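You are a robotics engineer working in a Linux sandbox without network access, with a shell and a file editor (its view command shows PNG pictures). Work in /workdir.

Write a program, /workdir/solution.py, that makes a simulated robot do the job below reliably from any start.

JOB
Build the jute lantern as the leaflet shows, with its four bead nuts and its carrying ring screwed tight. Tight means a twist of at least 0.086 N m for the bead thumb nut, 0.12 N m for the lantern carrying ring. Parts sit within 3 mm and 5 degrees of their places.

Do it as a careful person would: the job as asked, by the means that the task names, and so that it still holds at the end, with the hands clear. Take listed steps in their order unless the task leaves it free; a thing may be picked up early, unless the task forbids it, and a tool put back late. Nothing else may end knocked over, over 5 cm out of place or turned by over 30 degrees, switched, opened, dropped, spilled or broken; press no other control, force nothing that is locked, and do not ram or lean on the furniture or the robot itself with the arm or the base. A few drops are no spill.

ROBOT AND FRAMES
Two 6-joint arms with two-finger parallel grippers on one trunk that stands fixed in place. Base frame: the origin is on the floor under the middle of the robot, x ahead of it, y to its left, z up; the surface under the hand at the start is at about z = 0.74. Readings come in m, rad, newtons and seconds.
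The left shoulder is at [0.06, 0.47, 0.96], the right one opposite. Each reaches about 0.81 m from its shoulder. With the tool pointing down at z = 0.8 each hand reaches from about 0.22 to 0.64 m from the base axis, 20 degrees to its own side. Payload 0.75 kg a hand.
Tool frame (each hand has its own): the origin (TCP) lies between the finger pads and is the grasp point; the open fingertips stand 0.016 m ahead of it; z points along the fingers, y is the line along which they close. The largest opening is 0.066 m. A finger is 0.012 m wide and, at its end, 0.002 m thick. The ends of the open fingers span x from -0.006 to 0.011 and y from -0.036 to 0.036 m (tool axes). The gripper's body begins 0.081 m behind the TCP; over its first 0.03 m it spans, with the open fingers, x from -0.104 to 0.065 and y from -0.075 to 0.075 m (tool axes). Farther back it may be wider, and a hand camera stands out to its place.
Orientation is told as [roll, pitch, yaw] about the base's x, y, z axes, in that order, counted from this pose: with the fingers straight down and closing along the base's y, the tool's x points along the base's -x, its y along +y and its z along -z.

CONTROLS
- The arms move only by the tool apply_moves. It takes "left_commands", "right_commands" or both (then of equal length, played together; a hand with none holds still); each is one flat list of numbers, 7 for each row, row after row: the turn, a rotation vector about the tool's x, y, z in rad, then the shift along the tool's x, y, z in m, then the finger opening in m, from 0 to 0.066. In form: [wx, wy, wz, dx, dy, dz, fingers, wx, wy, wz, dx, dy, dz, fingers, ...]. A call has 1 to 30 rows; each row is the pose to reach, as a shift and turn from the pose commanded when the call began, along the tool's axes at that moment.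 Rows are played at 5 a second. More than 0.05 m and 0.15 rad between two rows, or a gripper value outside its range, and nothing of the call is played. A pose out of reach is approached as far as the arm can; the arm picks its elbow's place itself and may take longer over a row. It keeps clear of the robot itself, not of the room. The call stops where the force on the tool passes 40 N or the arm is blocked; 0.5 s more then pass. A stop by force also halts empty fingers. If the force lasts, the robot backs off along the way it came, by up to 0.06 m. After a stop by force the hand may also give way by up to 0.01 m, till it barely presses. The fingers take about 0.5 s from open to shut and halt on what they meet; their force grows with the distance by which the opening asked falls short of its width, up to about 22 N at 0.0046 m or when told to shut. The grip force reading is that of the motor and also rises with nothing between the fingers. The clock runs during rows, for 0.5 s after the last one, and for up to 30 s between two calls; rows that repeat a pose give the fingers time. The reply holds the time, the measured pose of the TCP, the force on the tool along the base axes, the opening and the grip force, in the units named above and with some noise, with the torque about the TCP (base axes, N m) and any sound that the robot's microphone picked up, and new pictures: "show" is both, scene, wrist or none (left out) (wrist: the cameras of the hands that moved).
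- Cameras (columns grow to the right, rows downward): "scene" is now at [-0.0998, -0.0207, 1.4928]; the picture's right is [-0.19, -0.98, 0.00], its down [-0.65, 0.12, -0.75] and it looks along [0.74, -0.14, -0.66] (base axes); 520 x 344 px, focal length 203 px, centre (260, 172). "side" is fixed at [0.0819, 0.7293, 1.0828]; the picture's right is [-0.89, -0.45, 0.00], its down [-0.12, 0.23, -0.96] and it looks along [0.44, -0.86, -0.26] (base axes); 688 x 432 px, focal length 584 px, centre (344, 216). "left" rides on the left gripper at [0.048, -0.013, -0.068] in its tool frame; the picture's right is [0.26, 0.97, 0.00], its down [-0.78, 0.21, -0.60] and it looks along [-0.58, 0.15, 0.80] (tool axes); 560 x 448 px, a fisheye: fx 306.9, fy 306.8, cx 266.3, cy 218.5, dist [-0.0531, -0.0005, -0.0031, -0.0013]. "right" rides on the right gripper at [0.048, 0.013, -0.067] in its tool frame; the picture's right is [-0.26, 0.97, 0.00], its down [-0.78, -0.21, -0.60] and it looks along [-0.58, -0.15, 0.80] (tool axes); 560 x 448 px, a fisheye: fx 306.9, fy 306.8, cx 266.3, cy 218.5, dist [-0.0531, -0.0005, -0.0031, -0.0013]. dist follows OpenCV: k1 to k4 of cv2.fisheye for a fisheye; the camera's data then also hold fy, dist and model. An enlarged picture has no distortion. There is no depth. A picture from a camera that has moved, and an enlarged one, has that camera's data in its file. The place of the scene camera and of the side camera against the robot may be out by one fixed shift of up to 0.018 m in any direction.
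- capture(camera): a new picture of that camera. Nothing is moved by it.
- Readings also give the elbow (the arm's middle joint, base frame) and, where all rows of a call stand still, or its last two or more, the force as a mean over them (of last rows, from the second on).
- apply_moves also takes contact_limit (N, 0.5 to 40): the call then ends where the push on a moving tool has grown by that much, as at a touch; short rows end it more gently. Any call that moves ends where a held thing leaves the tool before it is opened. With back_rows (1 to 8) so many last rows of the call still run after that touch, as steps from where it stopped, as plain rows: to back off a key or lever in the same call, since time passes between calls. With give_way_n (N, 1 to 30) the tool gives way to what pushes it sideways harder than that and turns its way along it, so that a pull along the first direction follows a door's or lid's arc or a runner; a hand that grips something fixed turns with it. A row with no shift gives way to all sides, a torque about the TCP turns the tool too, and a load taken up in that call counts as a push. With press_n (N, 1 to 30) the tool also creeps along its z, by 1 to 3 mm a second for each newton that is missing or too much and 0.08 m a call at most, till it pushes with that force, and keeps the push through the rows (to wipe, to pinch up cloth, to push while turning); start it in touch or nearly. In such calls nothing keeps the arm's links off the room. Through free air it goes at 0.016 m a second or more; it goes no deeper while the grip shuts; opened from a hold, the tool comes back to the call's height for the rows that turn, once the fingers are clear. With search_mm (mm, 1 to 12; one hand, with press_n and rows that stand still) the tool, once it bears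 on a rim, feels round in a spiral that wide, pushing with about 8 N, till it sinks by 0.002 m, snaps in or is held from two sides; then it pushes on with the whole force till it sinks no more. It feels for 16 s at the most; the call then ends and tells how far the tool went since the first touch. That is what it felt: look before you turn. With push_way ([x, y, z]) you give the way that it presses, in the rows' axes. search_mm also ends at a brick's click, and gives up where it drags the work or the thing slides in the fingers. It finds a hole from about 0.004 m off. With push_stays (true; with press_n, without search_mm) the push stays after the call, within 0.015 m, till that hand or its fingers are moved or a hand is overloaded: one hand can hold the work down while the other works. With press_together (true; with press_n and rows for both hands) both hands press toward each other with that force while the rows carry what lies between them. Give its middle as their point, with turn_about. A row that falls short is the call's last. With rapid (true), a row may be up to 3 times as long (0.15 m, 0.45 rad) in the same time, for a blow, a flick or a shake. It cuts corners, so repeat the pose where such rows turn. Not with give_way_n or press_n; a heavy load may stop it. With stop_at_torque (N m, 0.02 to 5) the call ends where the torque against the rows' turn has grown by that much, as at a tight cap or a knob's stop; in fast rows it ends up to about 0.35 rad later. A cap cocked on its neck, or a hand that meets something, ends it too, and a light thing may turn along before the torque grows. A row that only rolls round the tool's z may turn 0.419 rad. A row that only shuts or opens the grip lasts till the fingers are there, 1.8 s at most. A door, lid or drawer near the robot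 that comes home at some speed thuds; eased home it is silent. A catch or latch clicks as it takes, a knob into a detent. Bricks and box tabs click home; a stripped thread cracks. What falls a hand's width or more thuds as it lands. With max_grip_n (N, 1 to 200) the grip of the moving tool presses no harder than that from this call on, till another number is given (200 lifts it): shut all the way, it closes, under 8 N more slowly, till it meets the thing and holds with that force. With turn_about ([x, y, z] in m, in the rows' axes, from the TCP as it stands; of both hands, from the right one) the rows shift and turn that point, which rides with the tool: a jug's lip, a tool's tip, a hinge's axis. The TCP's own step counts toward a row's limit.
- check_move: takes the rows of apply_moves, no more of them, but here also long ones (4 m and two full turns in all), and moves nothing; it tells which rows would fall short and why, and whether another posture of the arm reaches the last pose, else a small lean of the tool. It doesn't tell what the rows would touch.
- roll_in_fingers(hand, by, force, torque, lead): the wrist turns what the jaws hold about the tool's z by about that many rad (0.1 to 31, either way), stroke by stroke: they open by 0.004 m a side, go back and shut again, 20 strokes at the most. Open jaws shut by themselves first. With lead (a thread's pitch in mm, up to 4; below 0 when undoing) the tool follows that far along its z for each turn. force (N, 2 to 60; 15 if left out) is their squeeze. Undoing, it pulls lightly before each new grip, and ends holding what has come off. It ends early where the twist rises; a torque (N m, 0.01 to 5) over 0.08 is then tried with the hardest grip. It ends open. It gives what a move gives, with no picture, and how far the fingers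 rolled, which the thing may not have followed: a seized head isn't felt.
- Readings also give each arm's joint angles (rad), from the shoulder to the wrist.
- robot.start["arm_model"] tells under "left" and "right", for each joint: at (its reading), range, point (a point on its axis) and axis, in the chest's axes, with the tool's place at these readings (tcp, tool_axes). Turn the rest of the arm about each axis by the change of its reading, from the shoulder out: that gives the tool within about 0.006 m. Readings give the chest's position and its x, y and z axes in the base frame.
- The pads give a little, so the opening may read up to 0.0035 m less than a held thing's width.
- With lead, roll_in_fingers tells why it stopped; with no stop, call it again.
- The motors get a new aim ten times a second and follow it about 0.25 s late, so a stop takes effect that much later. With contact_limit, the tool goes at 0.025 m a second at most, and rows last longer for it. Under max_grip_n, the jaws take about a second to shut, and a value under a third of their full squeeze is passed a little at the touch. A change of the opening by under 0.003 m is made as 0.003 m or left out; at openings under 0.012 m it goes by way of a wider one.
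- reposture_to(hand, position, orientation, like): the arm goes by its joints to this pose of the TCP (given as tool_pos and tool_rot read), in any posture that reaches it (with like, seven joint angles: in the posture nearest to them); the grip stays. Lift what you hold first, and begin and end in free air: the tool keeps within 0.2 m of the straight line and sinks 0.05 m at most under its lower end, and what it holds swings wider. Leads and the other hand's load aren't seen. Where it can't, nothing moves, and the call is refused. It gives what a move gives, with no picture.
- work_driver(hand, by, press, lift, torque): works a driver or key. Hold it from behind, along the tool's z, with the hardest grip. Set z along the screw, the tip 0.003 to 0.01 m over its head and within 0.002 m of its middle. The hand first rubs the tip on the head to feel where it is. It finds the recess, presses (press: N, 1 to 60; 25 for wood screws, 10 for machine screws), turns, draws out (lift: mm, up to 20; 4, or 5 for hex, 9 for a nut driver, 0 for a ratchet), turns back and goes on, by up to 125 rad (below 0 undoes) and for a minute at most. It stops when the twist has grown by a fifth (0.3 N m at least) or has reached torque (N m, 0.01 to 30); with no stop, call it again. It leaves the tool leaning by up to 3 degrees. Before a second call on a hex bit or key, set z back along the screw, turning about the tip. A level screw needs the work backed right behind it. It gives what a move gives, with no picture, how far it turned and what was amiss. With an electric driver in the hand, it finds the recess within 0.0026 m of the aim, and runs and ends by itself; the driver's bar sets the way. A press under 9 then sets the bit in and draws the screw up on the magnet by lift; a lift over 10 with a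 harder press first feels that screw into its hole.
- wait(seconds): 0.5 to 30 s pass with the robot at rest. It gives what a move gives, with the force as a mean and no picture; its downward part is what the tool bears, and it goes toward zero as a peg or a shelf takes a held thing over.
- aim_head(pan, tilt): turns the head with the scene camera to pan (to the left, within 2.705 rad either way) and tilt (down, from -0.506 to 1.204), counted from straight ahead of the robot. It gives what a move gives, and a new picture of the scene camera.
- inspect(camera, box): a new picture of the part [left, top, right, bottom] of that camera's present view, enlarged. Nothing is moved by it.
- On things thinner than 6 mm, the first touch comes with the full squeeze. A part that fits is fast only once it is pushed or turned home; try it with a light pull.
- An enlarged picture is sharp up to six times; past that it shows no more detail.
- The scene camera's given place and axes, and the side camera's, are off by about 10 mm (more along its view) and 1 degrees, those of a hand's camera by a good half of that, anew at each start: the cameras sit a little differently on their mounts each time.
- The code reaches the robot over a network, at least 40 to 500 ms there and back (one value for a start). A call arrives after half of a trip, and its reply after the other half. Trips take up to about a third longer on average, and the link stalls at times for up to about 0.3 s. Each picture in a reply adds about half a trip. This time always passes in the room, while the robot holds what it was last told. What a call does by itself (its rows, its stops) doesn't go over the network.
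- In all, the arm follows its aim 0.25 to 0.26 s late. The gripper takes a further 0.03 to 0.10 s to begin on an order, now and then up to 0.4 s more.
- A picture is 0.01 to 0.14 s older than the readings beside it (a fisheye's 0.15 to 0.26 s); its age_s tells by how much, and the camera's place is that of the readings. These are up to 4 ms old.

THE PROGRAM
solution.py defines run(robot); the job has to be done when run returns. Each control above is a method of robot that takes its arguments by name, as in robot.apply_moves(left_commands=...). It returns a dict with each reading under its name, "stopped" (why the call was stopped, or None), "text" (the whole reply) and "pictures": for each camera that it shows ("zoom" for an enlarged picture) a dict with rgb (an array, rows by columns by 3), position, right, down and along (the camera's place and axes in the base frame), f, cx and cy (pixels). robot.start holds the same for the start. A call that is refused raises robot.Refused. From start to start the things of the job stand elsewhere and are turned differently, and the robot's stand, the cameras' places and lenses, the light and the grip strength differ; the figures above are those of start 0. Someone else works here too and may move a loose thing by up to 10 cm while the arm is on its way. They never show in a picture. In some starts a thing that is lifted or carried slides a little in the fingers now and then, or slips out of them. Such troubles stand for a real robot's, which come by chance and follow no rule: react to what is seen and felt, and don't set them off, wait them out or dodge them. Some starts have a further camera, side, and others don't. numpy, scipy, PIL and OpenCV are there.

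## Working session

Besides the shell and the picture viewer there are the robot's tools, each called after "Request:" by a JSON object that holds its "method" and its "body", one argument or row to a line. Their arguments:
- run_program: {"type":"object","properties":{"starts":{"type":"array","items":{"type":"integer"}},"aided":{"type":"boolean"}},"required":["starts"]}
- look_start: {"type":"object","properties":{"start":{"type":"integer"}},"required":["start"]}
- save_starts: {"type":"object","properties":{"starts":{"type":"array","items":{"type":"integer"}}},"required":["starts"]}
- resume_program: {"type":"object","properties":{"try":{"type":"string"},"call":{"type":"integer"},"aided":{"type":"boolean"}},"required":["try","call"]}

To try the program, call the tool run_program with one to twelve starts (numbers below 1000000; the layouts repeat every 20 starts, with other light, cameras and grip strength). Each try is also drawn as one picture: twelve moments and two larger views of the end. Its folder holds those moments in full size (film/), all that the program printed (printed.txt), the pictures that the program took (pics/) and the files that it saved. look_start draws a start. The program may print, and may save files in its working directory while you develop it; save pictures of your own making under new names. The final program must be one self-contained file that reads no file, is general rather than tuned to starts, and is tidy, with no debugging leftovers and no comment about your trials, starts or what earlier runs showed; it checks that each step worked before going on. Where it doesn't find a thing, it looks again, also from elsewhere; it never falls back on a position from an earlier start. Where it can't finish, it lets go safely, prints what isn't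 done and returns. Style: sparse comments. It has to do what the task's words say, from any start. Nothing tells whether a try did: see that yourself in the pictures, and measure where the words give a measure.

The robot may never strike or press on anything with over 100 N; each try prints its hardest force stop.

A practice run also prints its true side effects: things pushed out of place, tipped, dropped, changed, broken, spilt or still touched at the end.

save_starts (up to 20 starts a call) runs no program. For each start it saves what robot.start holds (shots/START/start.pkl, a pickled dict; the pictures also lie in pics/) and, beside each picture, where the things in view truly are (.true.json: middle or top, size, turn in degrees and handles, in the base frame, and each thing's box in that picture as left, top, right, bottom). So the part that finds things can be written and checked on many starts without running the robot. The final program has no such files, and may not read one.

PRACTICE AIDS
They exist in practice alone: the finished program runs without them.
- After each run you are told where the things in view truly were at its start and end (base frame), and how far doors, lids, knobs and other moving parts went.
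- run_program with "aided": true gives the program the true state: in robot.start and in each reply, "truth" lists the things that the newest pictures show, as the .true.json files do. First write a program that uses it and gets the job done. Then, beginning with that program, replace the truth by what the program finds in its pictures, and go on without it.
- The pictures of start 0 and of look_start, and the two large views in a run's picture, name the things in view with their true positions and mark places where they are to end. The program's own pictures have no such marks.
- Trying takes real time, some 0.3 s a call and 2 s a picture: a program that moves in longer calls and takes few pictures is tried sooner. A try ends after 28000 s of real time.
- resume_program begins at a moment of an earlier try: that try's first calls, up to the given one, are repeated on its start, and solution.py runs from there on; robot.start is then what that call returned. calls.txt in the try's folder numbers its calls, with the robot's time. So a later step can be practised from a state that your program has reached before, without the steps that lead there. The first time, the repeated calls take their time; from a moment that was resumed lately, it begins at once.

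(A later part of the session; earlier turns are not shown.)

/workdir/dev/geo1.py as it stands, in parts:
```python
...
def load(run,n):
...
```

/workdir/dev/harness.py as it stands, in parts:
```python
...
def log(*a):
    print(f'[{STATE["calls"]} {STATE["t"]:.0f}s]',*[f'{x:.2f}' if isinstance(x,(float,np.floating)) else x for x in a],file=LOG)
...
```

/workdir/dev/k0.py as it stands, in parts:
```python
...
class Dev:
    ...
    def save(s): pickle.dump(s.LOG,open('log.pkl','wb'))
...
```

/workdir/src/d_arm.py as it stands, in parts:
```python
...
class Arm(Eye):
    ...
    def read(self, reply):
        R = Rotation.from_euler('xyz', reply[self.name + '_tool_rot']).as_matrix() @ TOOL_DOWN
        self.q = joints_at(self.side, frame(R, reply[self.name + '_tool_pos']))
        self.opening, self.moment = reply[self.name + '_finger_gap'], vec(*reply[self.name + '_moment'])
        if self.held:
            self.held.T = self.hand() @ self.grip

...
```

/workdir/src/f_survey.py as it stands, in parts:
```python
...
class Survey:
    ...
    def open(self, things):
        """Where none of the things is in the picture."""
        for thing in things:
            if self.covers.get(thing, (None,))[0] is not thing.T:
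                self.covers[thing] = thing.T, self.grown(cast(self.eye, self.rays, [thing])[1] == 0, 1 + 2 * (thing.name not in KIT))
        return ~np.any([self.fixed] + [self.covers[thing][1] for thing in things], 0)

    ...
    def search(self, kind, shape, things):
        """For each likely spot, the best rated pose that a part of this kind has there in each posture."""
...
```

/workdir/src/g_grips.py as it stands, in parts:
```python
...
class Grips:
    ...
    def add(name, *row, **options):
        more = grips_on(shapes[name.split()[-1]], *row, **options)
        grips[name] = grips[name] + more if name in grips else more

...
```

```bash
cd /workdir && ls shots | tr '\n' ' '; ls shots/5 shots/5/pics; python3 - <<'E'
import json,glob
for s in (0,1,5,6,9,13,14):
    seen=set()
    for f in sorted(glob.glob(f'/workdir/shots/{s}/**/*.true.json',recursive=True)):
        d=json.load(open(f)); d=d if isinstance(d,list) else d.get('things',d)
        for t in d:
            if 'nut' in t['name']:
                k={a:b for a,b in t.items() if a not in('box','name')}
                if str(k) not in seen: seen.add(str(k)); print(s,k)
E
grep -h TEXT runs/0[01]*/log.txt | sed -E 's/^\[[0-9]+ [0-9]+s\] //; s/[0-9]+(\.[0-9]+)?/N/g' | sort | uniq -c | sort -rn | head -8 | cut -c1-200
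```

```text
0 1 10 11 12 13 14 15 16 17 18 19 2 3 4 5 6 7 8 9 shots/5:
pics
start.pkl

shots/5/pics:
000_left.json
000_left.png
000_left.true.json
000_right.json
000_right.png
000_right.true.json
000_scene.json
000_scene.png
000_scene.true.json
000_side.json
000_side.png
000_side.true.json
0 {'centre': [0.337, -0.248, 0.756], 'size': [0.021, 0.02, 0.015], 'yaw': 143.0, 'tilt': 0, 'foot_top_z': [0.749, 0.764]}
0 {'centre': [0.323, 0.111, 0.756], 'size': [0.021, 0.02, 0.015], 'yaw': 65.0, 'tilt': 0, 'foot_top_z': [0.749, 0.764]}
0 {'centre': [0.307, -0.171, 0.752], 'size': [0.021, 0.02, 0.015], 'yaw': 49.0, 'tilt': 37, 'foot_top_z': [0.738, 0.767]}
0 {'centre': [0.339, -0.104, 0.756], 'size': [0.021, 0.02, 0.015], 'yaw': 103.0, 'tilt': 0, 'foot_top_z': [0.749, 0.764]}
1 {'centre': [0.356, 0.261, 0.752], 'size': [0.021, 0.02, 0.015], 'yaw': 158.0, 'tilt': 37, 'foot_top_z': [0.738, 0.766]}
1 {'centre': [0.368, -0.042, 0.756], 'size': [0.021, 0.02, 0.015], 'yaw': -43.0, 'tilt': 0, 'foot_top_z': [0.749, 0.764]}
1 {'centre': [0.38, 0.18, 0.756], 'size': [0.021, 0.02, 0.015], 'yaw': 96.0, 'tilt': 0, 'foot_top_z': [0.749, 0.764]}
1 {'centre': [0.347, -0.162, 0.75], 'size': [0.021, 0.02, 0.015], 'yaw': -97.0, 'tilt': 90, 'foot_top_z': [0.737, 0.763]}
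5 {'centre': [0.297, -0.189, 0.75], 'size': [0.021, 0.02, 0.015], 'yaw': 93.0, 'tilt': 90, 'foot_top_z': [0.737, 0.763]}
5 {'centre': [0.336, 0.062, 0.756], 'size': [0.021, 0.02, 0.015], 'yaw': -29.0, 'tilt': 0, 'foot_top_z': [0.749, 0.764]}
5 {'centre': [0.316, -0.349, 0.756], 'size': [0.021, 0.02, 0.015], 'yaw': 149.0, 'tilt': 0, 'foot_top_z': [0.749, 0.764]}
5 {'centre': [0.417, -0.29, 0.756], 'size': [0.021, 0.02, 0.015], 'yaw': 39.0, 'tilt': 0, 'foot_top_z': [0.749, 0.764]}
6 {'centre': [0.423, 0.127, 0.756], 'size': [0.021, 0.02, 0.015], 'yaw': -133.0, 'tilt': 0, 'foot_top_z': [0.749, 0.764]}
6 {'centre': [0.334, -0.296, 0.756], 'size': [0.021, 0.02, 0.015], 'yaw': 72.0, 'tilt': 0, 'foot_top_z': [0.749, 0.764]}
6 {'centre': [0.297, -0.063, 0.75], 'size': [0.021, 0.02, 0.015], 'yaw': 100.0, 'tilt': 90, 'foot_top_z': [0.736, 0.764]}
6 {'centre': [0.33, -0.21, 0.756], 'size': [0.021, 0.02, 0.015], 'yaw': -51.0, 'tilt': 0, 'foot_top_z': [0.749, 0.764]}
9 {'centre': [0.297, 0.056, 0.75], 'size': [0.021, 0.02, 0.015], 'yaw': 90.0, 'tilt': 90, 'foot_top_z': [0.737, 0.763]}
9 {'centre': [0.328, -0.103, 0.756], 'size': [0.021, 0.02, 0.015], 'yaw': 16.0, 'tilt': 0, 'foot_top_z': [0.749, 0.764]}
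9 {'centre': [0.319, -0.383, 0.756], 'size': [0.021, 0.02, 0.015], 'yaw': -94.0, 'tilt': 0, 'foot_top_z': [0.749, 0.764]}
9 {'centre': [0.321, -0.482, 0.756], 'size': [0.021, 0.02, 0.015], 'yaw': 24.0, 'tilt': 0, 'foot_top_z': [0.749, 0.764]}
13 {'centre': [0.296, -0.199, 0.75], 'size': [0.021, 0.02, 0.015], 'yaw': -96.0, 'tilt': 90, 'foot_top_z': [0.736, 0.764]}
13 {'centre': [0.317, 0.103, 0.756], 'size': [0.021, 0.02, 0.015], 'yaw': -44.0, 'tilt': 0, 'foot_top_z': [0.749, 0.764]}
13 {'centre': [0.434, -0.31, 0.756], 'size': [0.021, 0.02, 0.015], 'yaw': 57.0, 'tilt': 0, 'foot_top_z': [0.749, 0.764]}
13 {'centre': [0.34, -0.117, 0.756], 'size': [0.021, 0.02, 0.015], 'yaw': -88.0, 'tilt': 0, 'foot_top_z': [0.749, 0.764]}
14 {'centre': [0.324, -0.031, 0.756], 'size': [0.021, 0.02, 0.015], 'yaw': 28.0, 'tilt': 0, 'foot_top_z': [0.749, 0.764]}
14 {'centre': [0.306, -0.38, 0.752], 'size': [0.021, 0.02, 0.015], 'yaw': 60.0, 'tilt': 34, 'foot_top_z': [0.738, 0.766]}
14 {'centre': [0.325, -0.289, 0.756], 'size': [0.021, 0.02, 0.015], 'yaw': -138.0, 'tilt': 0, 'foot_top_z': [0.749, 0.764]}
14 {'centre': [0.3, 0.094, 0.75], 'size': [0.021, 0.02, 0.015], 'yaw': 87.0, 'tilt': 90, 'foot_top_z': [0.737, 0.763]}
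     55 TEXT left joints allow a turn about the tool's z of: [N, -N]
     26 TEXT right joints allow a turn about the tool's z of: [N, -N]
      1 TEXT stops so far: N, the hardest at N N
```

```bash
cd /workdir && for s in 105 106 109 113; do echo == $s; grep -E "FOUND nut|EXAMINED nut|grip nut|PLAN nut|STEP 1[1-4]|TROUBLE" runs/021_start$s/log.txt | grep -E "lean\[[^]]*[3-9][0-9]\.|STEP|grip|TROUBLE" | sed -E 's/\[ +/[/g; s/ +/ /g; s/([0-9])\.[0-9]*/\1/g' | cut -c1-110 | head -24; done; grep -n "def make_nut" -A8 src/b_shapes.py; grep -n "ASPECTS\|ON_SIDE" src/*.py | head
```

```text
== 105
[26 6s] FOUND nut 0 0 1 p[-208 -44 0] lean[57 1] yaw91
[778 1166s] STEP 11 nut
[795 1206s] grip nut 19 20 [0 0 -0 -0 0 -0]
[1009 1561s] STEP 12 nut
[1026 1593s] grip nut 19 20 [0 -0 -0 0 -0 1 ]
[1178 1886s] STEP 13 nut
[1197 1932s] grip nut 19 20 [0 0 -0 -0 0 0]
[1344 2250s] STEP 14 nut
[1353 2265s] FOUND nut 0 0 1 p[-208 -45 1] lean[56 4] yaw95
[1353 2265s] EXAMINED nut p[-208 -45 1] lean[56 5] yaw96
[1356 2276s] TROUBLE Trouble('the nut is not where it was')
[1362 2285s] FOUND nut 0 0 1 p[-208 5 0] lean[55 12] yaw102
[1367 2293s] FOUND nut 0 0 1 p[-208 5 2 ] lean[53 19] yaw112
[1367 2293s] EXAMINED nut p[-208 5 1] lean[53 20] yaw113
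[1378 2314s] grip nut 19 20 [0 0 -0 -0 -0 -0]
[1530 2443s] TROUBLE Trouble('the nut does not go in')
[1684 2572s] TROUBLE Trouble('the nut does not go in')
[1825 2686s] TROUBLE Trouble('the nut does not go in')
[1976 2809s] TROUBLE Trouble('the nut does not go in')
[2128 2935s] TROUBLE Trouble('the nut does not go in')
== 106
[26 8s] FOUND nut 0 0 1 p[-207 32 -0] lean[56 5] yaw96
[821 1522s] STEP 11 nut
[840 1576s] grip nut 20 20 [-0 0 0 -0 -0 -0]
[862 1615s] grip nut 19 20 [-0 -0 -0 -0 0 0]
[874 1640s] TROUBLE Trouble('the right arm does not reach that far')
[895 1684s] grip nut 20 20 [0 0 0 -0 0 0]
[1219 2266s] STEP 12 nut
[1239 2308s] grip nut 19 20 [0 -0 -0 0 0 0]
[1520 2876s] STEP 13 nut
[1540 2921s] grip nut 19 20 [-0 -0 0 0 -0 1]
[1560 2949s] TROUBLE Trouble('the left arm does not reach that far')
[1586 3012s] grip nut 20 20 [-0 0 0 -0 -0 -0]
[1775 3412s] STEP 14 nut
[1785 3433s] FOUND nut 0 0 1 p[-208 32 1 ] lean[56 7] yaw98
[1785 3433s] EXAMINED nut p[-208 32 1] lean[56 8] yaw99
[1796 3459s] grip nut 0 20 [0 -0 0 -1 4 11]
[1796 3459s] TROUBLE Trouble('the grip missed the nut')
[1810 3486s] FOUND nut 0 0 1 p[-208 57 2] lean[51 23] yaw113
[1810 3486s] TROUBLE Trouble('the nut is not where it was')
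[1821 3510s] FOUND nut 0 0 1 p[-208 56 1] lean[52 23] yaw113
[1821 3510s] EXAMINED nut p[-208 56 1] lean[52 23] yaw112
[1830 3532s] grip nut 20 20 [0 -0 0 1 0 -1]
== 109
[27 8s] FOUND nut 0 0 1 p[-208 200 1] lean[57 -0] yaw90
[823 1675s] STEP 11 nut
[841 1732s] grip nut 19 20 [0 -0 -0 0 -0 -0]
[1057 2178s] STEP 12 nut
[1075 2220s] grip nut 19 20 [0 -0 0 1 -0 0]
[1299 2706s] STEP 13 nut
[1319 2749s] grip nut 19 20 [-0 0 0 -0 -0 -0]
[1482 3134s] STEP 14 nut
[1492 3153s] FOUND nut 0 0 1 p[-208 200 1] lean[56 1] yaw92
[1492 3153s] EXAMINED nut p[-209 200 2] lean[56 1] yaw92
[1502 3187s] grip nut 19 20 [-0 0 -0 -1 -0 -0]
== 113
[26 8s] FOUND nut 0 0 1 p[-209 -54 1] lean[57 -5] yaw84
[763 1396s] STEP 11 nut
[782 1447s] grip nut 19 20 [0 0 -0 -0 0 0]
[984 1861s] STEP 12 nut
[1001 1898s] grip nut 19 20 [0 0 -0 -1 0 -2]
[1168 2268s] STEP 13 nut
[1188 2321s] grip nut 19 20 [0 -0 0 2 0 -0]
[1506 2929s] STEP 14 nut
[1515 2945s] FOUND nut 0 0 1 p[-209 -54 2 ] lean[56 -7] yaw80
[1515 2945s] EXAMINED nut p[-209 -54 2] lean[56 -7 ] yaw80
[1522 2964s] grip nut 19 20 [0 -0 -0 0 0 -0]
262:def make_nut(d):
263-    """Its origin is its middle."""
264-    s = Shape(step=1)
265-    axes, power = vec(d['bead'], d['bead_h']), d['bead_n'] / (d['bead_n'] - 1)
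266-
267-    def farthest(ways):
268-        scaled = np.c_[norm(ways[:, :2], axis=1), np.abs(ways[:, 2])] * axes
269-        r, z = (axes * (scaled / norm(scaled, power, axis=1, keepdims=True)) ** (power - 1)).T
270-        return np.c_[unit(ways[:, :2]) * r[:, None], z * np.sign(ways[:, 2])]
src/f_survey.py:17:ON_SIDE, RING_LYING = rot_x(np.pi / 2), rot_x(101.5 * DEG)
src/f_survey.py:19:                post=[yawed(EYE, 90, 30), yawed(ON_SIDE, 180, 9)], candle=[[EYE], yawed(ON_SIDE, 360, 20)],
src/f_survey.py:21:ASPECTS = dict(post=yawed(EYE, 360, 30), ring=RING_LYING.T @ yawed(RING_LYING, 360, 24),
src/f_survey.py:22:               nut=[EYE] + yawed(rot_x(np.pi / 4), 360, 60) + yawed(ON_SIDE, 180, 30))
src/i_find.py:154:        for aspect in ASPECTS.get(part.name, [EYE]):
src/j_job.py:5:STANDS = dict(post=yawed(EYE, 360, 45), ring=yawed(RING_LYING, 360, 45), candle=[EYE] + yawed(ON_SIDE, 360, 45))
```

```bash
cd /workdir && sed -n '/STEP 14 /,$p' runs/021_start105/log.txt | sed -n '/^\[1367/,$p' | sed -E 's/\[ +/[/g; s/ +/ /g; s/([0-9])\.([0-9])[0-9]+/\1.\2/g; s/-0\.0?([] ])/0\1/g; s/([[ ])0\.0?([] ])/\10\2/g' | cut -c1-175 | head -30; echo; sed -n '/STEP 14 /,$p' runs/021_start109/log.txt | sed -n '/^\[1492/,$p' | sed -E 's/\[ +/[/g; s/ +/ /g; s/([0-9])\.([0-9])[0-9]+/\1.\2/g; s/-0\.0?([] ])/0\1/g; s/([[ ])0\.0?([] ])/\10\2/g' | cut -c1-175 | head -22
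```

```text
[1367 2293s] FOUND nut 0.8 0.4 1.0 p[-208.4 5.2 2. ] lean[53.6 19.7] yaw112.8
[1367 2293s] EXAMINED nut p[-208.3 5.4 1.7] lean[53.4 20.2] yaw113.1
[1367 2293s] PLAN nut 1.0 pick right
[1370 2304s] look194 q=0.7 r[0 0 0 0 0.1 0.1] base [-0.3 0.3 0] 0.2s
[1370 2304s] nut 0.8/80 p[-209.1 5.5 2.2] lean[-53.7 -19.5] yaw17.8 d [0.1 -0.3 -0.7 -0.7 0 0.5]
[1378 2314s] grip nut 19.8 20.5 [0.2 0 0 -0.4 -0.5 -0.3]
[1381 2317s] look195 q=0.7 r[0 0 0 0.0 0.1 0.1] base [-0.2 0.3 0] 0.3s
[1381 2317s] nut 0.7/90 p[-208.5 6.5 38.6] lean[-53.6 -20.0] yaw18.4 d [0.7 -1.9 0.6 -0.8 0.6 0.6]
[1381 2317s] PLAN nut 0.6 insert right
[1390 2337s] look196 q=0.7 r[0 0 0 0 -0.2 0] l[0 0 0 0.1 0 0.1] s[0 0. 0 0 0. 0] base [-0.2 0.3 0] 0.8s
[1390 2337s] nut 0.7/96 p[-46. -45.7 160.7] lean[0.3 0.1] yaw149.5 d [0 0 0 0 -0.3 0]
[1390 2337s] insert nut h 21.7 due inf misses 0 [-0.1 0.3 -0.2 -0.1 0] [-0.1 0 -0.1]
[1397 2341s] look197 q=0.7 r[0 0 0 -0.3 0.1 0] l[0 0 0. 0 0 0] s[0 0. 0 0 0 0] base [-0.2 0.4 0] 0.8s
[1397 2341s] nut 0.7/91 p[-45.8 -44.9 148.9] lean[-0.3 -0.3] yaw149.8 d [0.1 0.1 0 -1.0 0.2 0.5]
[1397 2341s] insert nut h 9.9 due 7.5 misses 0 [0.3 -0.4 0 0 0.9] [0 0 0]
[1407 2349s] look198 q=0.7 r[0 0 0 0 0 0.1] l[0 0. 0 0 0 0] s[0 0. 0 0 0 0] base [-0.1 0.6 -0.1] 0.8s
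[1407 2349s] nut 0.7/99 p[-44.4 -45.2 148.9] lean[-0.5 -0.1] yaw152.5 d [0 0 0 0 -0.1 0.3]
[1407 2349s] insert nut h 9.9 due 7.9 misses 1 [0.1 -0.5 2.6 1.0 0.8] [-0.1 0 -0.1]
[1419 2359s] look199 q=0.7 r[0 0 0 0 0 0.0] l[0 0. 0 0 0 0] s[0 0. 0 0 0 0] base [-0.1 0.7 0] 0.8s
[1419 2359s] nut 0.7/93 p[-44.4 -45.9 149.2] lean[-0.7 0] yaw147.8 d [0 0 0 0.2 0 0.1]
[1419 2359s] insert nut h 10.2 due 7.9 misses 2 [0 -0.7 -2.0 0.8 0] [-0.1 0 -0.1]
[1427 2364s] look200 q=0.7 r[0 0 0 -0.1 0 0] l[0 0. 0 0.0 0 0] s[0 0. 0 0 0 0] base [0 0.8 0] 0.8s
[1427 2364s] nut 0.7/95 p[-43.6 -44.8 149. ] lean[-0.4 0 ] yaw150.1 d [0 0.1 0 0 0.1 -0.3]
[1427 2364s] insert nut h 10.0 due 8.2 misses 3 [0 -0.4 0.2 1.5 1.0] [0 0 0]
[1436 2371s] look201 q=0.7 r[0 0 0 0 0 0] l[0 0. 0 0. 0 0] s[0 0. 0 0 0 0] base [0 0.9 0] 0.6s
[1436 2371s] nut 0.7/98 p[-44.3 -44.8 148.9] lean[-0.6 -0.1] yaw152.5 d [0 0.1 0 -0.1 0 0]
[1436 2371s] insert nut h 9.9 due 8.0 misses 4 [0.1 -0.6 2.6 0.7 1.1] [0 0 0]
[1446 2379s] look202 q=0.7 r[0 0 0 0.0 0 0.0] l[0 0. 0 0.0 0 0] s[0 0. 0 0 0 0] base [0 0.9 0.1] 0.7s
[1446 2379s] nut 0.7/89 p[-44. -46.0 149.1] lean[-0.5 -0.2] yaw147.0 d [0 0 0 0 0 0.2]
[1446 2379s] insert nut h 10.1 due 7.9 misses 5 [0.3 -0.5 -2.9 1.0 -0.2 ] [-0.1 0 -0.1]

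[1492 3153s] FOUND nut 0.8 0.4 1.0 p[-208.8 200.3 1.9] lean[56.9 1.8] yaw92.5
[1492 3153s] EXAMINED nut p[-209. 200.2 2.5] lean[56.9 1.7] yaw92.5
[1492 3153s] PLAN nut 0.9 pick right
[1498 3178s] look200 q=0.7 r[0 0 0 -0.2 0 -0.2] base [-0.4 0.8 -0.1] 0.2s
[1498 3178s] nut 0.7/90 p[-210.4 201.0 3.5] lean[-57.0 -0.5] yaw-0.2 d [0 -0.9 -1.1 -1.4 0.8 1.0]
[1502 3187s] grip nut 19.8 20.5 [-0.2 0.1 -0.1 -1.0 -0.5 -0.3]
[1505 3190s] look201 q=0.7 r[0 0 0 0 0 0] base [-0.4 0.8 -0.1] 0.3s
[1505 3190s] nut 0.6/92 p[-211.3 200.0 40.3] lean[-57.2 0.1] yaw-0.7 d [0 -2.0 -0.5 -0.7 0.2 0.3 ]
[1505 3190s] PLAN nut 0.7 insert right
[1514 3215s] look202 q=0.7 r[0 0.1 0 0.0 0.1 0] l[0 0 0 -0.1 0 -0.2] s[0 0. 0 0 0 0] base [-0.4 0.8 -0.1] 0.5s
[1514 3215s] nut 0.6/157 p[-45.3 -46.0 160.9] lean[-0.1 0.3] yaw-90.8 d [0 0 0. 0 0.9 -0.7]
[1514 3215s] insert nut h 21.8 due inf misses 0 [-0.3 -0.2 -0.3 0 -0.3] [0.1 0 0.2]
[1522 3225s] look203 q=0.6 r[0 0 0 0 -0.1 0] l[0 0 0 -0.1 0 -0.1 ] s[0 0. 0 0 0 0] base [-0.4 0.8 0] 0.4s
[1522 3225s] nut 0.5/154 p[-45.3 -46.2 147.2] lean[-0.2 0] yaw-90.4 d [-0.1 0.1 0 -0.2 -0.8 0.6]
[1522 3225s] insert nut h 8.2 due 7.5 misses 0 [0.1 -0.2 0 0.0 -0.5] [0 0 0]
[1531 3236s] look204 q=0.7 r[0 0.0 0 0.0 0 0] l[0 0 0 0 0 0] s[0 0 0 0 0 0 ] base [-0.4 0.9 0] 0.5s
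[1531 3236s] nut 0.6/155 p[-45.2 -45.0 146.9] lean[-0.7 -0.7] yaw-87.9 d [0.1 0 0.0 0 0.6 -0.7]
[1531 3236s] insert nut h 7.9 due 7.5 misses 1 [0.7 -0.7 2.5 0.1 0.6] [-0.1 0 0]
[1542 3250s] look205 q=0.6 r[0 0.0 0 0.0 -0.1 0] l[0 0 0 0 0 0] s[0 0. 0 0 0 0] base [-0.4 1.0 0] 0.5s
[1542 3250s] nut 0.6/154 p[-45.3 -44.8 141.3] lean[-0.3 -0.4] yaw-92.7 d [0.4 -0.2 0 -0.1 0.7 -0.9]
[1542 3250s] insert nut h 2.3 due 7.5 misses 2 [0.4 -0.3 -2.2 0 0.7] [-0.1 0 -0.1 ]
[1548 3257s] look206 q=0.6 r[0 0 0 0 0 0] l[0 0 0 -0.1 0 0] s[0 0. 0 0 0 0] base [-0.3 1.1 0] 0.5s
```

```bash
cd /workdir && python3 - <<'E'
import re,glob
for d in sorted(glob.glob('runs/021*')):
    L=open(d+'/log.txt').read().split('\n'); out=[]
    for i,l in enumerate(L):
        if re.search(r'PLAN nut \S+ insert',l) and 'grip nut' in L[i-3] and ' nut ' in L[i+2]:
            m=re.search(r'nut (\S+)/(\d+) .* d \[(.*)\]',L[i+2]); v=[float(x) for x in m[3].split()]
            m2=re.search(r'nut (\S+)/(\d+) .* d \[(.*)\]',L[i-1]); w=[float(x) for x in m2[3].split()]
            out.append(f'{m[2]}:({w[3]:.1f},{w[4]:.1f},{w[5]:.1f})>({v[3]:.1f},{v[4]:.1f},{v[5]:.1f})')
    print(d[-3:],*out)
E
sed -n 262,285p src/b_shapes.py; grep -n "bead" src/b_shapes.py | head -3
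```

```text
100 124:(-0.9,0.1,0.9)>(0.6,0.1,-2.5) 131:(0.5,2.0,-1.5)>(1.4,-0.2,-0.3) 141:(-1.1,1.1,1.1)>(-1.3,-0.6,-1.9) 131:(-0.7,0.3,0.3)>(0.9,0.4,-0.6)
101
103 122:(0.6,0.7,-1.8)>(-0.4,0.4,-1.6) 154:(-0.7,0.2,0.5)>(-0.4,-0.3,-1.8) 142:(-0.9,0.8,1.0)>(1.6,1.0,-1.7) 140:(0.9,-0.4,0.4)>(0.0,-1.4,-1.9) 144:(0.4,-0.6,0.0)>(1.3,-0.0,-1.7)
105 142:(-0.8,0.1,1.5)>(0.1,-0.6,-2.0) 134:(0.2,0.5,0.2)>(0.3,0.1,-0.8) 152:(-0.4,-0.2,0.1)>(0.2,-0.7,-1.5) 96:(-0.8,0.7,0.6)>(-0.0,-0.3,-0.0)
106 140:(-0.2,0.7,0.4)>(1.6,0.8,-0.8) 114:(0.1,0.6,0.1)>(-0.0,-0.3,0.8) 141:(0.3,1.0,0.1)>(-0.5,0.1,-1.9) 135:(-0.4,0.6,-0.4)>(2.2,-1.1,-1.3) 131:(-0.6,-0.9,0.6)>(2.1,1.3,-1.9) 154:(-0.1,0.8,0.3)>(-0.7,-0.2,-1.1)
107 125:(-0.6,0.1,1.1)>(-0.6,0.1,-2.9) 150:(-1.1,1.2,1.9)>(-0.3,-1.2,-2.3) 131:(0.6,0.2,0.8)>(0.0,0.2,-2.7)
109 121:(-0.6,0.6,-0.8)>(0.9,0.2,-0.3) 142:(-1.0,0.1,0.1)>(-1.2,-0.7,-2.4) 155:(-0.3,0.1,-0.5)>(-0.4,-0.4,-1.6) 157:(-0.7,0.2,0.3)>(-0.1,0.9,-0.7)
110 159:(-0.6,-0.4,0.1)>(-0.7,-0.7,-2.4) 155:(-1.2,-0.1,0.7)>(-1.0,0.7,-2.3) 148:(-0.5,0.3,0.7)>(1.6,0.2,-1.8) 124:(-0.5,0.5,0.8)>(-0.4,1.1,-1.9)
113 117:(0.3,0.7,0.7)>(-0.5,-0.1,-2.0) 107:(-0.6,0.3,-0.1)>(-0.5,0.1,-3.7) 129:(0.2,0.1,0.6)>(0.2,0.7,-2.0) 159:(-0.8,0.3,0.2)>(-0.1,1.1,-1.6)
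115 130:(0.0,-0.1,0.2)>(0.1,-0.6,1.1) 120:(0.5,0.9,-0.1)>(1.8,1.2,-2.0) 144:(0.2,-0.8,0.0)>(-1.2,0.6,-2.5) 130:(-0.0,0.2,-0.1)>(0.4,0.4,-0.6)
118 149:(-0.1,1.1,0.8)>(-0.4,-0.7,-2.2) 152:(-0.8,-0.2,-0.5)>(0.4,-1.2,-1.6) 120:(-0.5,0.9,0.4)>(0.7,0.2,0.3) 138:(1.0,-0.1,0.6)>(0.8,0.2,-1.4)
119 145:(-0.6,0.2,-0.3)>(1.7,0.5,-1.7) 144:(0.3,0.9,0.1)>(0.7,0.9,-1.6) 143:(-0.4,-0.2,-0.1)>(-1.1,1.6,-2.2) 118:(-2.6,1.0,0.1)>(-0.7,0.2,-0.8)
def make_nut(d):
    """Its origin is its middle."""
    s = Shape(step=1)
    axes, power = vec(d['bead'], d['bead_h']), d['bead_n'] / (d['bead_n'] - 1)

    def farthest(ways):
        scaled = np.c_[norm(ways[:, :2], axis=1), np.abs(ways[:, 2])] * axes
        r, z = (axes * (scaled / norm(scaled, power, axis=1, keepdims=True)) ** (power - 1)).T
        return np.c_[unit(ways[:, :2]) * r[:, None], z * np.sign(ways[:, 2])]

    s.bead = farthest
    s.solid(s.bead(np.concatenate([circle(12, k / 2) * np.cos(a) + UP * np.sin(a)
                                   for k, a in enumerate(np.linspace(-1.45, 1.45, 7))])), 'red')
    s.drum(d['bead_hole'], -d['bead_h'], d['bead_h'], 'bore', sides=10, hard=False)
    for z in (-d['bead_h'], d['bead_h']):
        s.round(d['bead_hole'], (0, 0, z), weight=1.5)
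    return s.finish()


def make_ring(d):
    """Stands on its hub; the loop lies in its x-z plane."""
    s = Shape()
    s.drum(d['hub'], 0, d['hub_h'], 'walnut')
    s.line((0, 0, 0), (0, 0, d['hub_h']), d['hub'], weight=1.5)
27:        self.solids, self.rows, self.bead, self.rim_only = [], [], None, False
103:        if self.bead:
107:            extra = [self.bead(ring * np.sqrt(1 - sine ** 2) + view * sine) * MM, np.cross(view, ring),
```

View /workdir/runs/021_start105/looks/197.jpg

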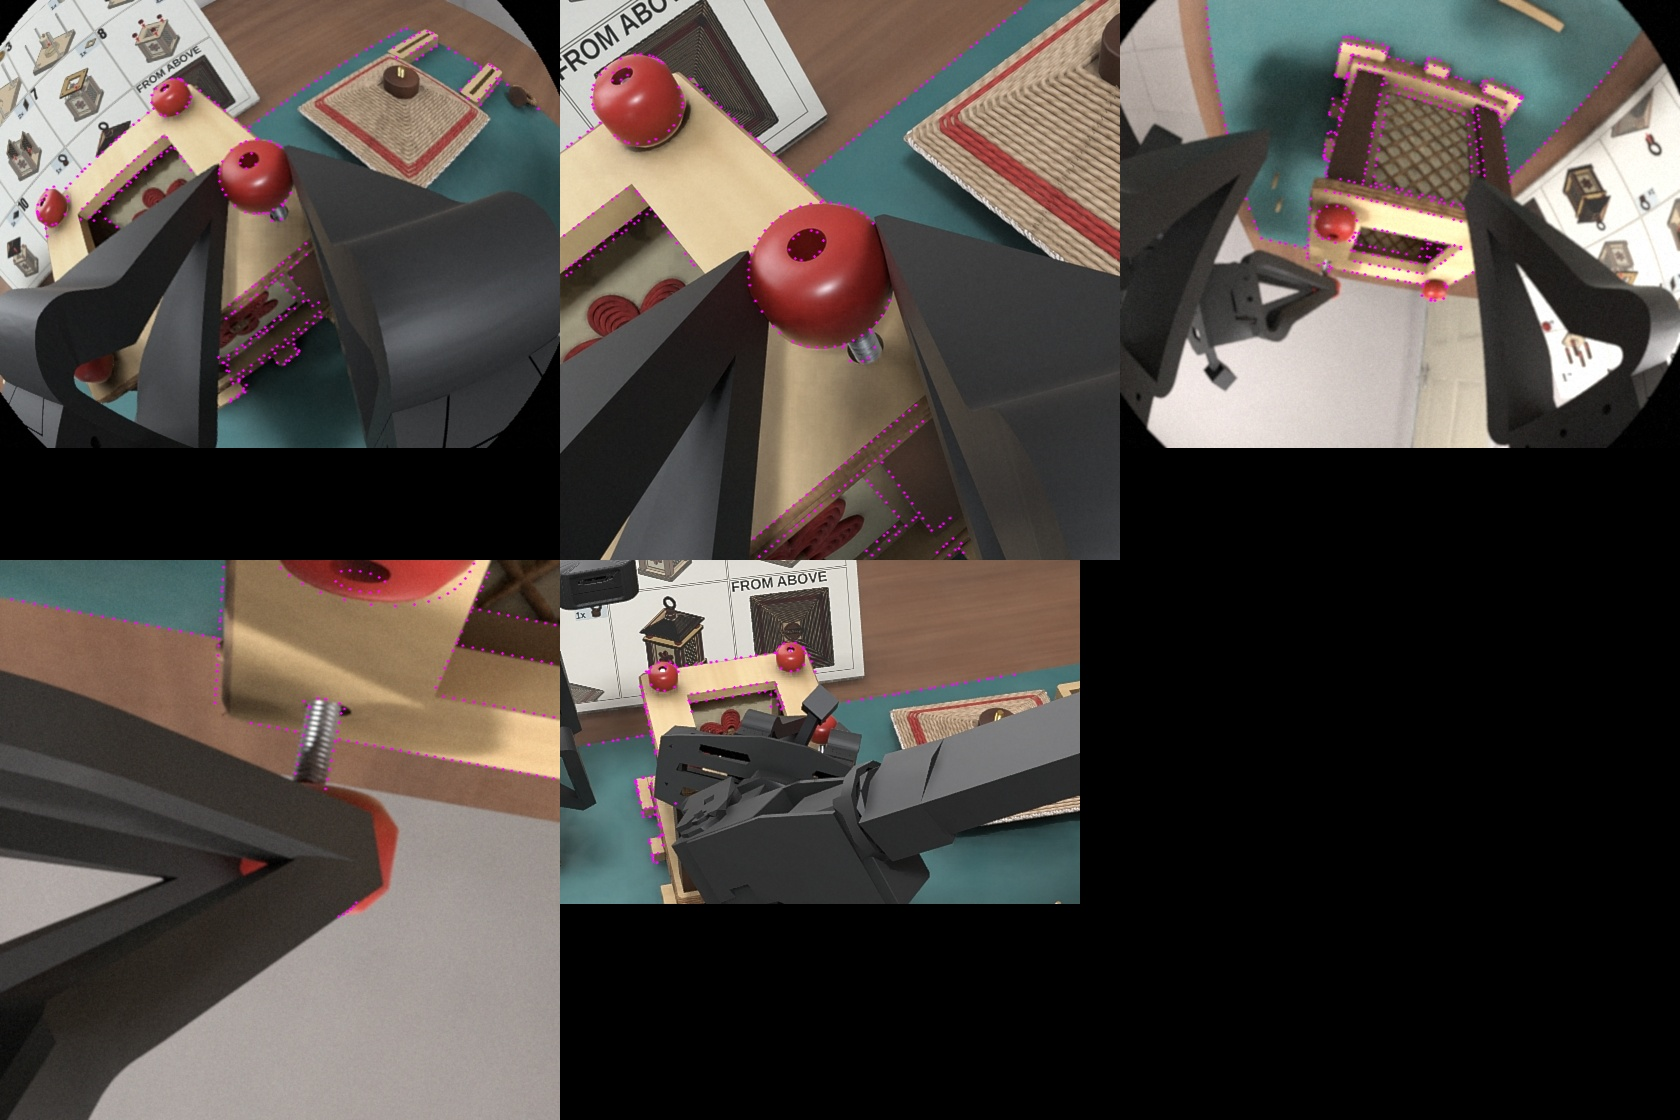

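```bash
cd /workdir && sed -n 1,175p src/b_shapes.py
```

```text
# ---------------------------------------------------------------- shapes (given in mm)

# Log brightness, red-green and yellow-blue of each surface, and how far its hue may stray.
COLOURS = dict(unknown=(0, 0, 0, 9), mat=(-0.45, -0.5, -0.27, 0.22), table=(-0.4, 0.29, 0.29, 0.18),
               wood=(0.1, 0.14, 0.4, 0.2), burnt=(-0.9, 0.2, 0.35, 0.3), walnut=(-0.7, 0.26, 0.18, 0.22),
               hollow=(-1.5, 0.15, 0.12, 0.3), pocket=(-0.3, 0.16, 0.46, 0.22), paper=(0.0, 0.03, 0.2, 0.45),
               jute=(-0.05, 0.16, 0.27, 0.22), red=(-0.6, 0.95, 0.5, 0.4), brass=(-0.3, 0.1, 0.7, 0.5),
               wax=(0.4, 0.02, 0.08, 0.2), steel=(0, 0, 0, 9), robot=(-1.3, 0.0, 0.0, 0.2), bore=(-2.0, 0.6, 0.35, 0.7),
               cord=(-0.35, 0.26, 0.38, 0.22))
PAINT = {name: i for i, name in enumerate(COLOURS)}
PALETTE = np.array(list(COLOURS.values()), float)


def packed(low, high, radius):
    """Spheres (x, y, z, r) that line a box."""
    inset = np.minimum(0.7 * radius, (vec(*high) - low) / 2)
    axes = [np.linspace(a, b, int(np.ceil((b - a) / (1.3 * radius))) + 1) for a, b in zip(low + inset, high - inset)]
    return vec(*[(*p, radius) for p in itertools.product(*axes) if any(x in (a[0], a[-1]) for x, a in zip(p, axes))])


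class Shape:
    """Convex solids, for hiding and for clearance, and the outline samples that pictures are matched to."""

    def __init__(self, step=1.5):
        self.step = step
        self.solids, self.rows, self.bead, self.rim_only = [], [], None, False

    def solid(self, corners, paint, side=None, hard=True):
        corners = np.array(corners, float) * MM
        planes = np.unique(ConvexHull(corners).equations.round(7), axis=0)
        paints = np.where(np.abs(planes[:, 2]) < 0.3, PAINT[side or paint], PAINT[paint])
        middle = (corners.min(0) + corners.max(0)) / 2
        self.solids.append((planes, paints, middle, norm(corners - middle, axis=1).max(), hard, corners))

    def block(self, low, high, paint, side=None, edges=True, hard=True, R=EYE):
        corners = np.array(list(itertools.product(*zip(low, high))), float) @ R.T
        self.solid(corners, paint, side, hard)
        for i, j in itertools.combinations(range(8), 2):
            if edges and i ^ j in (1, 2, 4):
                self.line(corners[i], corners[j])

    def drum(self, radius, low, high, paint, centre=(0, 0), top=None, sides=20, hard=True, side=None):
        ring = circle(sides) * (1 + 1 / np.cos(np.pi / sides)) / 2
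        self.solid(np.r_[ring * radius + [*centre, low], ring * (top or radius) + [*centre, high]], paint, side, hard)

    def samples(self, points, tangents, length, radius, weight):
        for r in ([radius, -radius] if radius else [0]):
            n = len(points)
            self.rows.append(np.c_[points * MM, tangents, np.full((n, 3), [length * MM, r * MM, weight])])

    def line(self, a, b, radius=0.0, weight=1.0, trim=0.8):
        a, b = vec(*a), vec(*b)
        length = norm(b - a)
        n = max(int(length / self.step + 0.013), 2)
        t = (trim + (np.arange(n)[:, None] + 0.5) / n * (length - 2 * trim)) / length
        self.samples(a + (b - a) * t, np.tile((b - a) / length, (n, 1)), length / n, radius, weight)

    def loop(self, corners, z, **kw):
        for a, b in zip(corners, corners[1:] + corners[:1]):
            self.line((*a, z), (*b, z), **kw)

    def square(self, half, z, centre=(0, 0), **kw):
        self.loop([(centre[0] + i * half, centre[1] + j * half) for i, j in ((1, 1), (-1, 1), (-1, -1), (1, -1))], z, **kw)

    def round(self, radius, centre, tube=0.0, weight=1.0, R=EYE):
        n = max(int(2 * np.pi * radius / self.step), 16)
        ring = circle(n)
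        self.samples(ring * radius @ R.T + centre, np.cross(UP, ring) @ R.T, 2 * np.pi * radius / n, tube, weight)

    def finish(self, middle=None):
        self.rows = np.concatenate(self.rows) if self.rows else np.zeros((0, 9))
        self.rank = np.arange(len(self.rows)) * 0.618034 % 1
        self.corners = np.concatenate([s[5] for s in self.solids])
        self.middle = (self.corners.min(0) + self.corners.max(0)) / 2 if middle is None else middle * MM
        self.radius = norm(self.corners - self.middle, axis=1).max()
        self.width = np.abs(self.corners[:, :2]).max()
        self.spheres = packed(self.corners.min(0) / MM, self.corners.max(0) / MM, max(self.radius / MM / 8, 5)) * MM
        return self

    def squashed(self, way, factor):
        """A copy that is pressed together along this way."""
        A, shape = EYE + (factor - 1) * np.outer(way, way), copy.copy(self)
        shape.rows, shape.solids = np.c_[self.rows[:, :3] @ A, unit(self.rows[:, 3:6] @ A), self.rows[:, 6:]], []
        for planes, paints, middle, radius, hard, corners in self.solids:
            planes = np.c_[planes[:, :3] @ np.linalg.inv(A), planes[:, 3]]
            shape.solids.append((planes / norm(planes[:, :3], axis=1, keepdims=True), paints, middle @ A, radius, hard, corners @ A))
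        return shape

    def outline(self, eye):
        """Points, tangents, lengths, weights and ranks of the edges as seen from eye (the shape's own axes)."""
        points, tangents, radius = self.rows[:, :3].copy(), self.rows[:, 3:6], self.rows[:, 7:8]
        ray = eye - points
        ray -= tangents * np.sum(ray * tangents, 1, keepdims=True)
        sine = np.minimum(np.abs(radius) / np.maximum(norm(ray, axis=1, keepdims=True), 1e-6), 1)
        points += unit(ray) * sine * np.abs(radius) + np.cross(tangents, unit(ray)) * np.sqrt(1 - sine ** 2) * radius
        out = [points, tangents, self.rows[:, 6], self.rows[:, 8], self.rank]
        if self.rim_only:
            planes = self.solids[0][0]
            touches = np.abs(points @ planes[:, :3].T + planes[:, 3]) < 0.02 * MM
            facing = planes[:, :3] @ eye + planes[:, 3] > 0
            out[3] = out[3] * (np.any(touches & facing, 1) & np.any(touches & ~facing, 1))
        if self.bead:
            view = unit(eye)
            ring = circle(48) @ shortest_turn(UP, view).T
            sine = min(9 * MM / norm(eye), 1)
            extra = [self.bead(ring * np.sqrt(1 - sine ** 2) + view * sine) * MM, np.cross(view, ring),
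                     np.full(48, 1.3 * MM), np.ones(48), np.arange(48) * 0.618034 % 1]
            out = [np.concatenate(pair) for pair in zip(out, extra)]
        return out


CORNERS = [(1, 1), (-1, 1), (-1, -1), (1, -1)]
DIM = dict(rod=46.0, rod_r=2.35, rod_top=141.0, thread=122.0, base=61.8, deck=18.0, pocket=10.3, recess=25.6,
           cr_out=72.0, cr_in=63.0, cr_h=10.0, cr_l=39.0, cr_m=8.0, mat_x0=-190.0, mat_x1=129.0, mat_y=389.5, mat_t=9.0,
           st_l=48.0, st_w=11.1, st_h=16.0,
           post=10.0, post_h=106.0, groove=3.0, groove_in=5.7, bore=2.9,
           pan_w=39.5, pan_t=2.5, pan_h=98.0, pan_f=8.8, plate=61.9, plate_t=8.0, window=31.6, hole=3.0,
           roof=65.6, eave=30.0, eave_lo=26.3, peak=13.5, peak_z=55.5, band0=55.5, band1=49.0, knob=15.0, knob_z=67.0,
           stud=2.9, stud_z=77.0, plug=31.0,
           sock=25.0, sock_in=21.0, sock_h=18.0, sock_floor=3.0, wax=19.0, wax_h=39.0,
           bead=10.4, bead_h=7.5, bead_n=3.5, bead_hole=2.5, ring=15.9, ring_t=3.9, ring_z=32.0, hub=12.0, hub_h=12.0)
# The stands, pegs and strips that are fixed to the mat.
HOLDERS = dict(panel=[(x, y, 2) for x in (-20, 80) for y in (-335, 335)], post=[(-130, y, 0) for y in (-200, -135, 135, 200)],
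               plate=[(35, 190, 8)])


def make_bench(d):
    s = Shape(step=4)
    s.block((-230, -600, -40), (330, 600, -d['mat_t']), 'table', edges=False)
    s.block((d['mat_x0'], -d['mat_y'], -d['mat_t']), (d['mat_x1'], d['mat_y'], 0), 'mat', edges=False)
    outline = [(d['mat_x0'], -d['mat_y']), (d['mat_x1'], -d['mat_y']), (d['mat_x1'], d['mat_y']), (d['mat_x0'], d['mat_y'])]
    s.loop(outline, 0, weight=0.7)
    s.step = 2
    for x, y, _ in HOLDERS['panel']:
        s.block((x - d['st_w'], y - d['st_l'], 0), (x + d['st_w'], y + d['st_l'], d['st_h']), 'wood', edges=False)
        for z in (0, d['st_h']):
            s.loop([(x + i * d['st_w'], y + j * d['st_l']) for i, j in CORNERS], z, trim=3)
    for x, y, _ in HOLDERS['post']:
        s.drum(2, 0, 23, 'wood', (x, y), sides=6)
    for x, y, z in HOLDERS['plate']:
        for side in (y - 46.5, y + 46.5):
            s.block((x - 30, side - 4, 0), (x + 30, side + 4, z), 'wood', edges=False)
    s.step = 1.5
    for k in range(4):
        for low, high in ((-d['cr_m'], d['cr_m']), (d['cr_l'], d['cr_out']), (-d['cr_out'], -d['cr_l'])):
            s.block((d['cr_in'], low, 0), (d['cr_out'], high, d['cr_h']), 'wood', R=rot_z(k * np.pi / 2))
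    return s.finish()


def make_base(d):
    s = Shape()
    half, deck, w = d['base'], d['deck'], d['pocket']
    s.block((-half, -half, 0), (half, half, deck), 'wood', 'burnt', edges=False)
    s.square(half, deck, trim=5)
    s.square(half, 0, trim=5, weight=0.5)
    s.drum(d['recess'], deck - 1, deck + 0.02, 'pocket', hard=False)
    s.round(d['recess'], (0, 0, deck))
    for x, y in np.array(CORNERS) * d['rod']:
        s.block((x - w, y - w, deck - 1), (x + w, y + w, deck + 0.02), 'pocket', edges=False, hard=False)
        s.square(w, deck, (x, y))
        s.drum(d['rod_r'], deck, d['rod_top'], 'steel', (x, y), sides=10)
        s.line((x, y, deck), (x, y, d['thread']), d['rod_r'], weight=0.5)
        s.line((x, y, d['thread']), (x, y, d['rod_top']), d['rod_r'])
        s.round(2.0, (x, y, d['rod_top'] - 0.5))
    return s.finish()


def make_post(d):
    """Grooves face its +x and +y."""
    s = Shape()
    w, h, g, deep = d['post'], d['post_h'], d['groove'], d['groove_in']
    s.block((-w, -w, 0), (w, w, h), 'walnut', edges=False)
    s.block((deep, -g, -0.02), (w + 0.02, g, h + 0.02), 'hollow', edges=False, hard=False)
    s.block((-g, deep, -0.02), (g, w + 0.02, h + 0.02), 'hollow', edges=False, hard=False)
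```

```bash
cd /workdir && python3 -c "
from PIL import Image
a=Image.open('runs/021_start105/looks/197.jpg'); b=Image.open('runs/021_start109/looks/203.jpg'); c=Image.open('runs/021_start110/looks/120.jpg')
print(b.size,c.size)
o=Image.new('RGB',(1500,750))
o.paste(a.crop((200,670,450,920)).resize((750,750),Image.BICUBIC),(0,0)); o.paste(b.crop((0,560,560,1120)).resize((750,750),Image.BICUBIC),(750,0)); o.save('/tmp/a.png')"; ls pics | head; ls runs/*/views.pkl runs/*/log.pkl 2>/dev/null | tr '\n' ' '; ls -d runs/*/pics | tr '\n' ' '
```

```text
(1680, 1120) (560, 448)
runs/003_start0/log.pkl runs/004_start0/log.pkl runs/004_start1/log.pkl runs/004_start2/log.pkl runs/005_start10/log.pkl runs/007_start20/log.pkl runs/007_start21/log.pkl runs/015_start41/views.pkl runs/015_start45/views.pkl runs/015_start46/views.pkl runs/015_start47/views.pkl runs/015_start48/views.pkl runs/015_start49/views.pkl runs/015_start51/views.pkl runs/015_start53/views.pkl runs/015_start54/views.pkl runs/015_start55/views.pkl runs/003_start0/pics 
```

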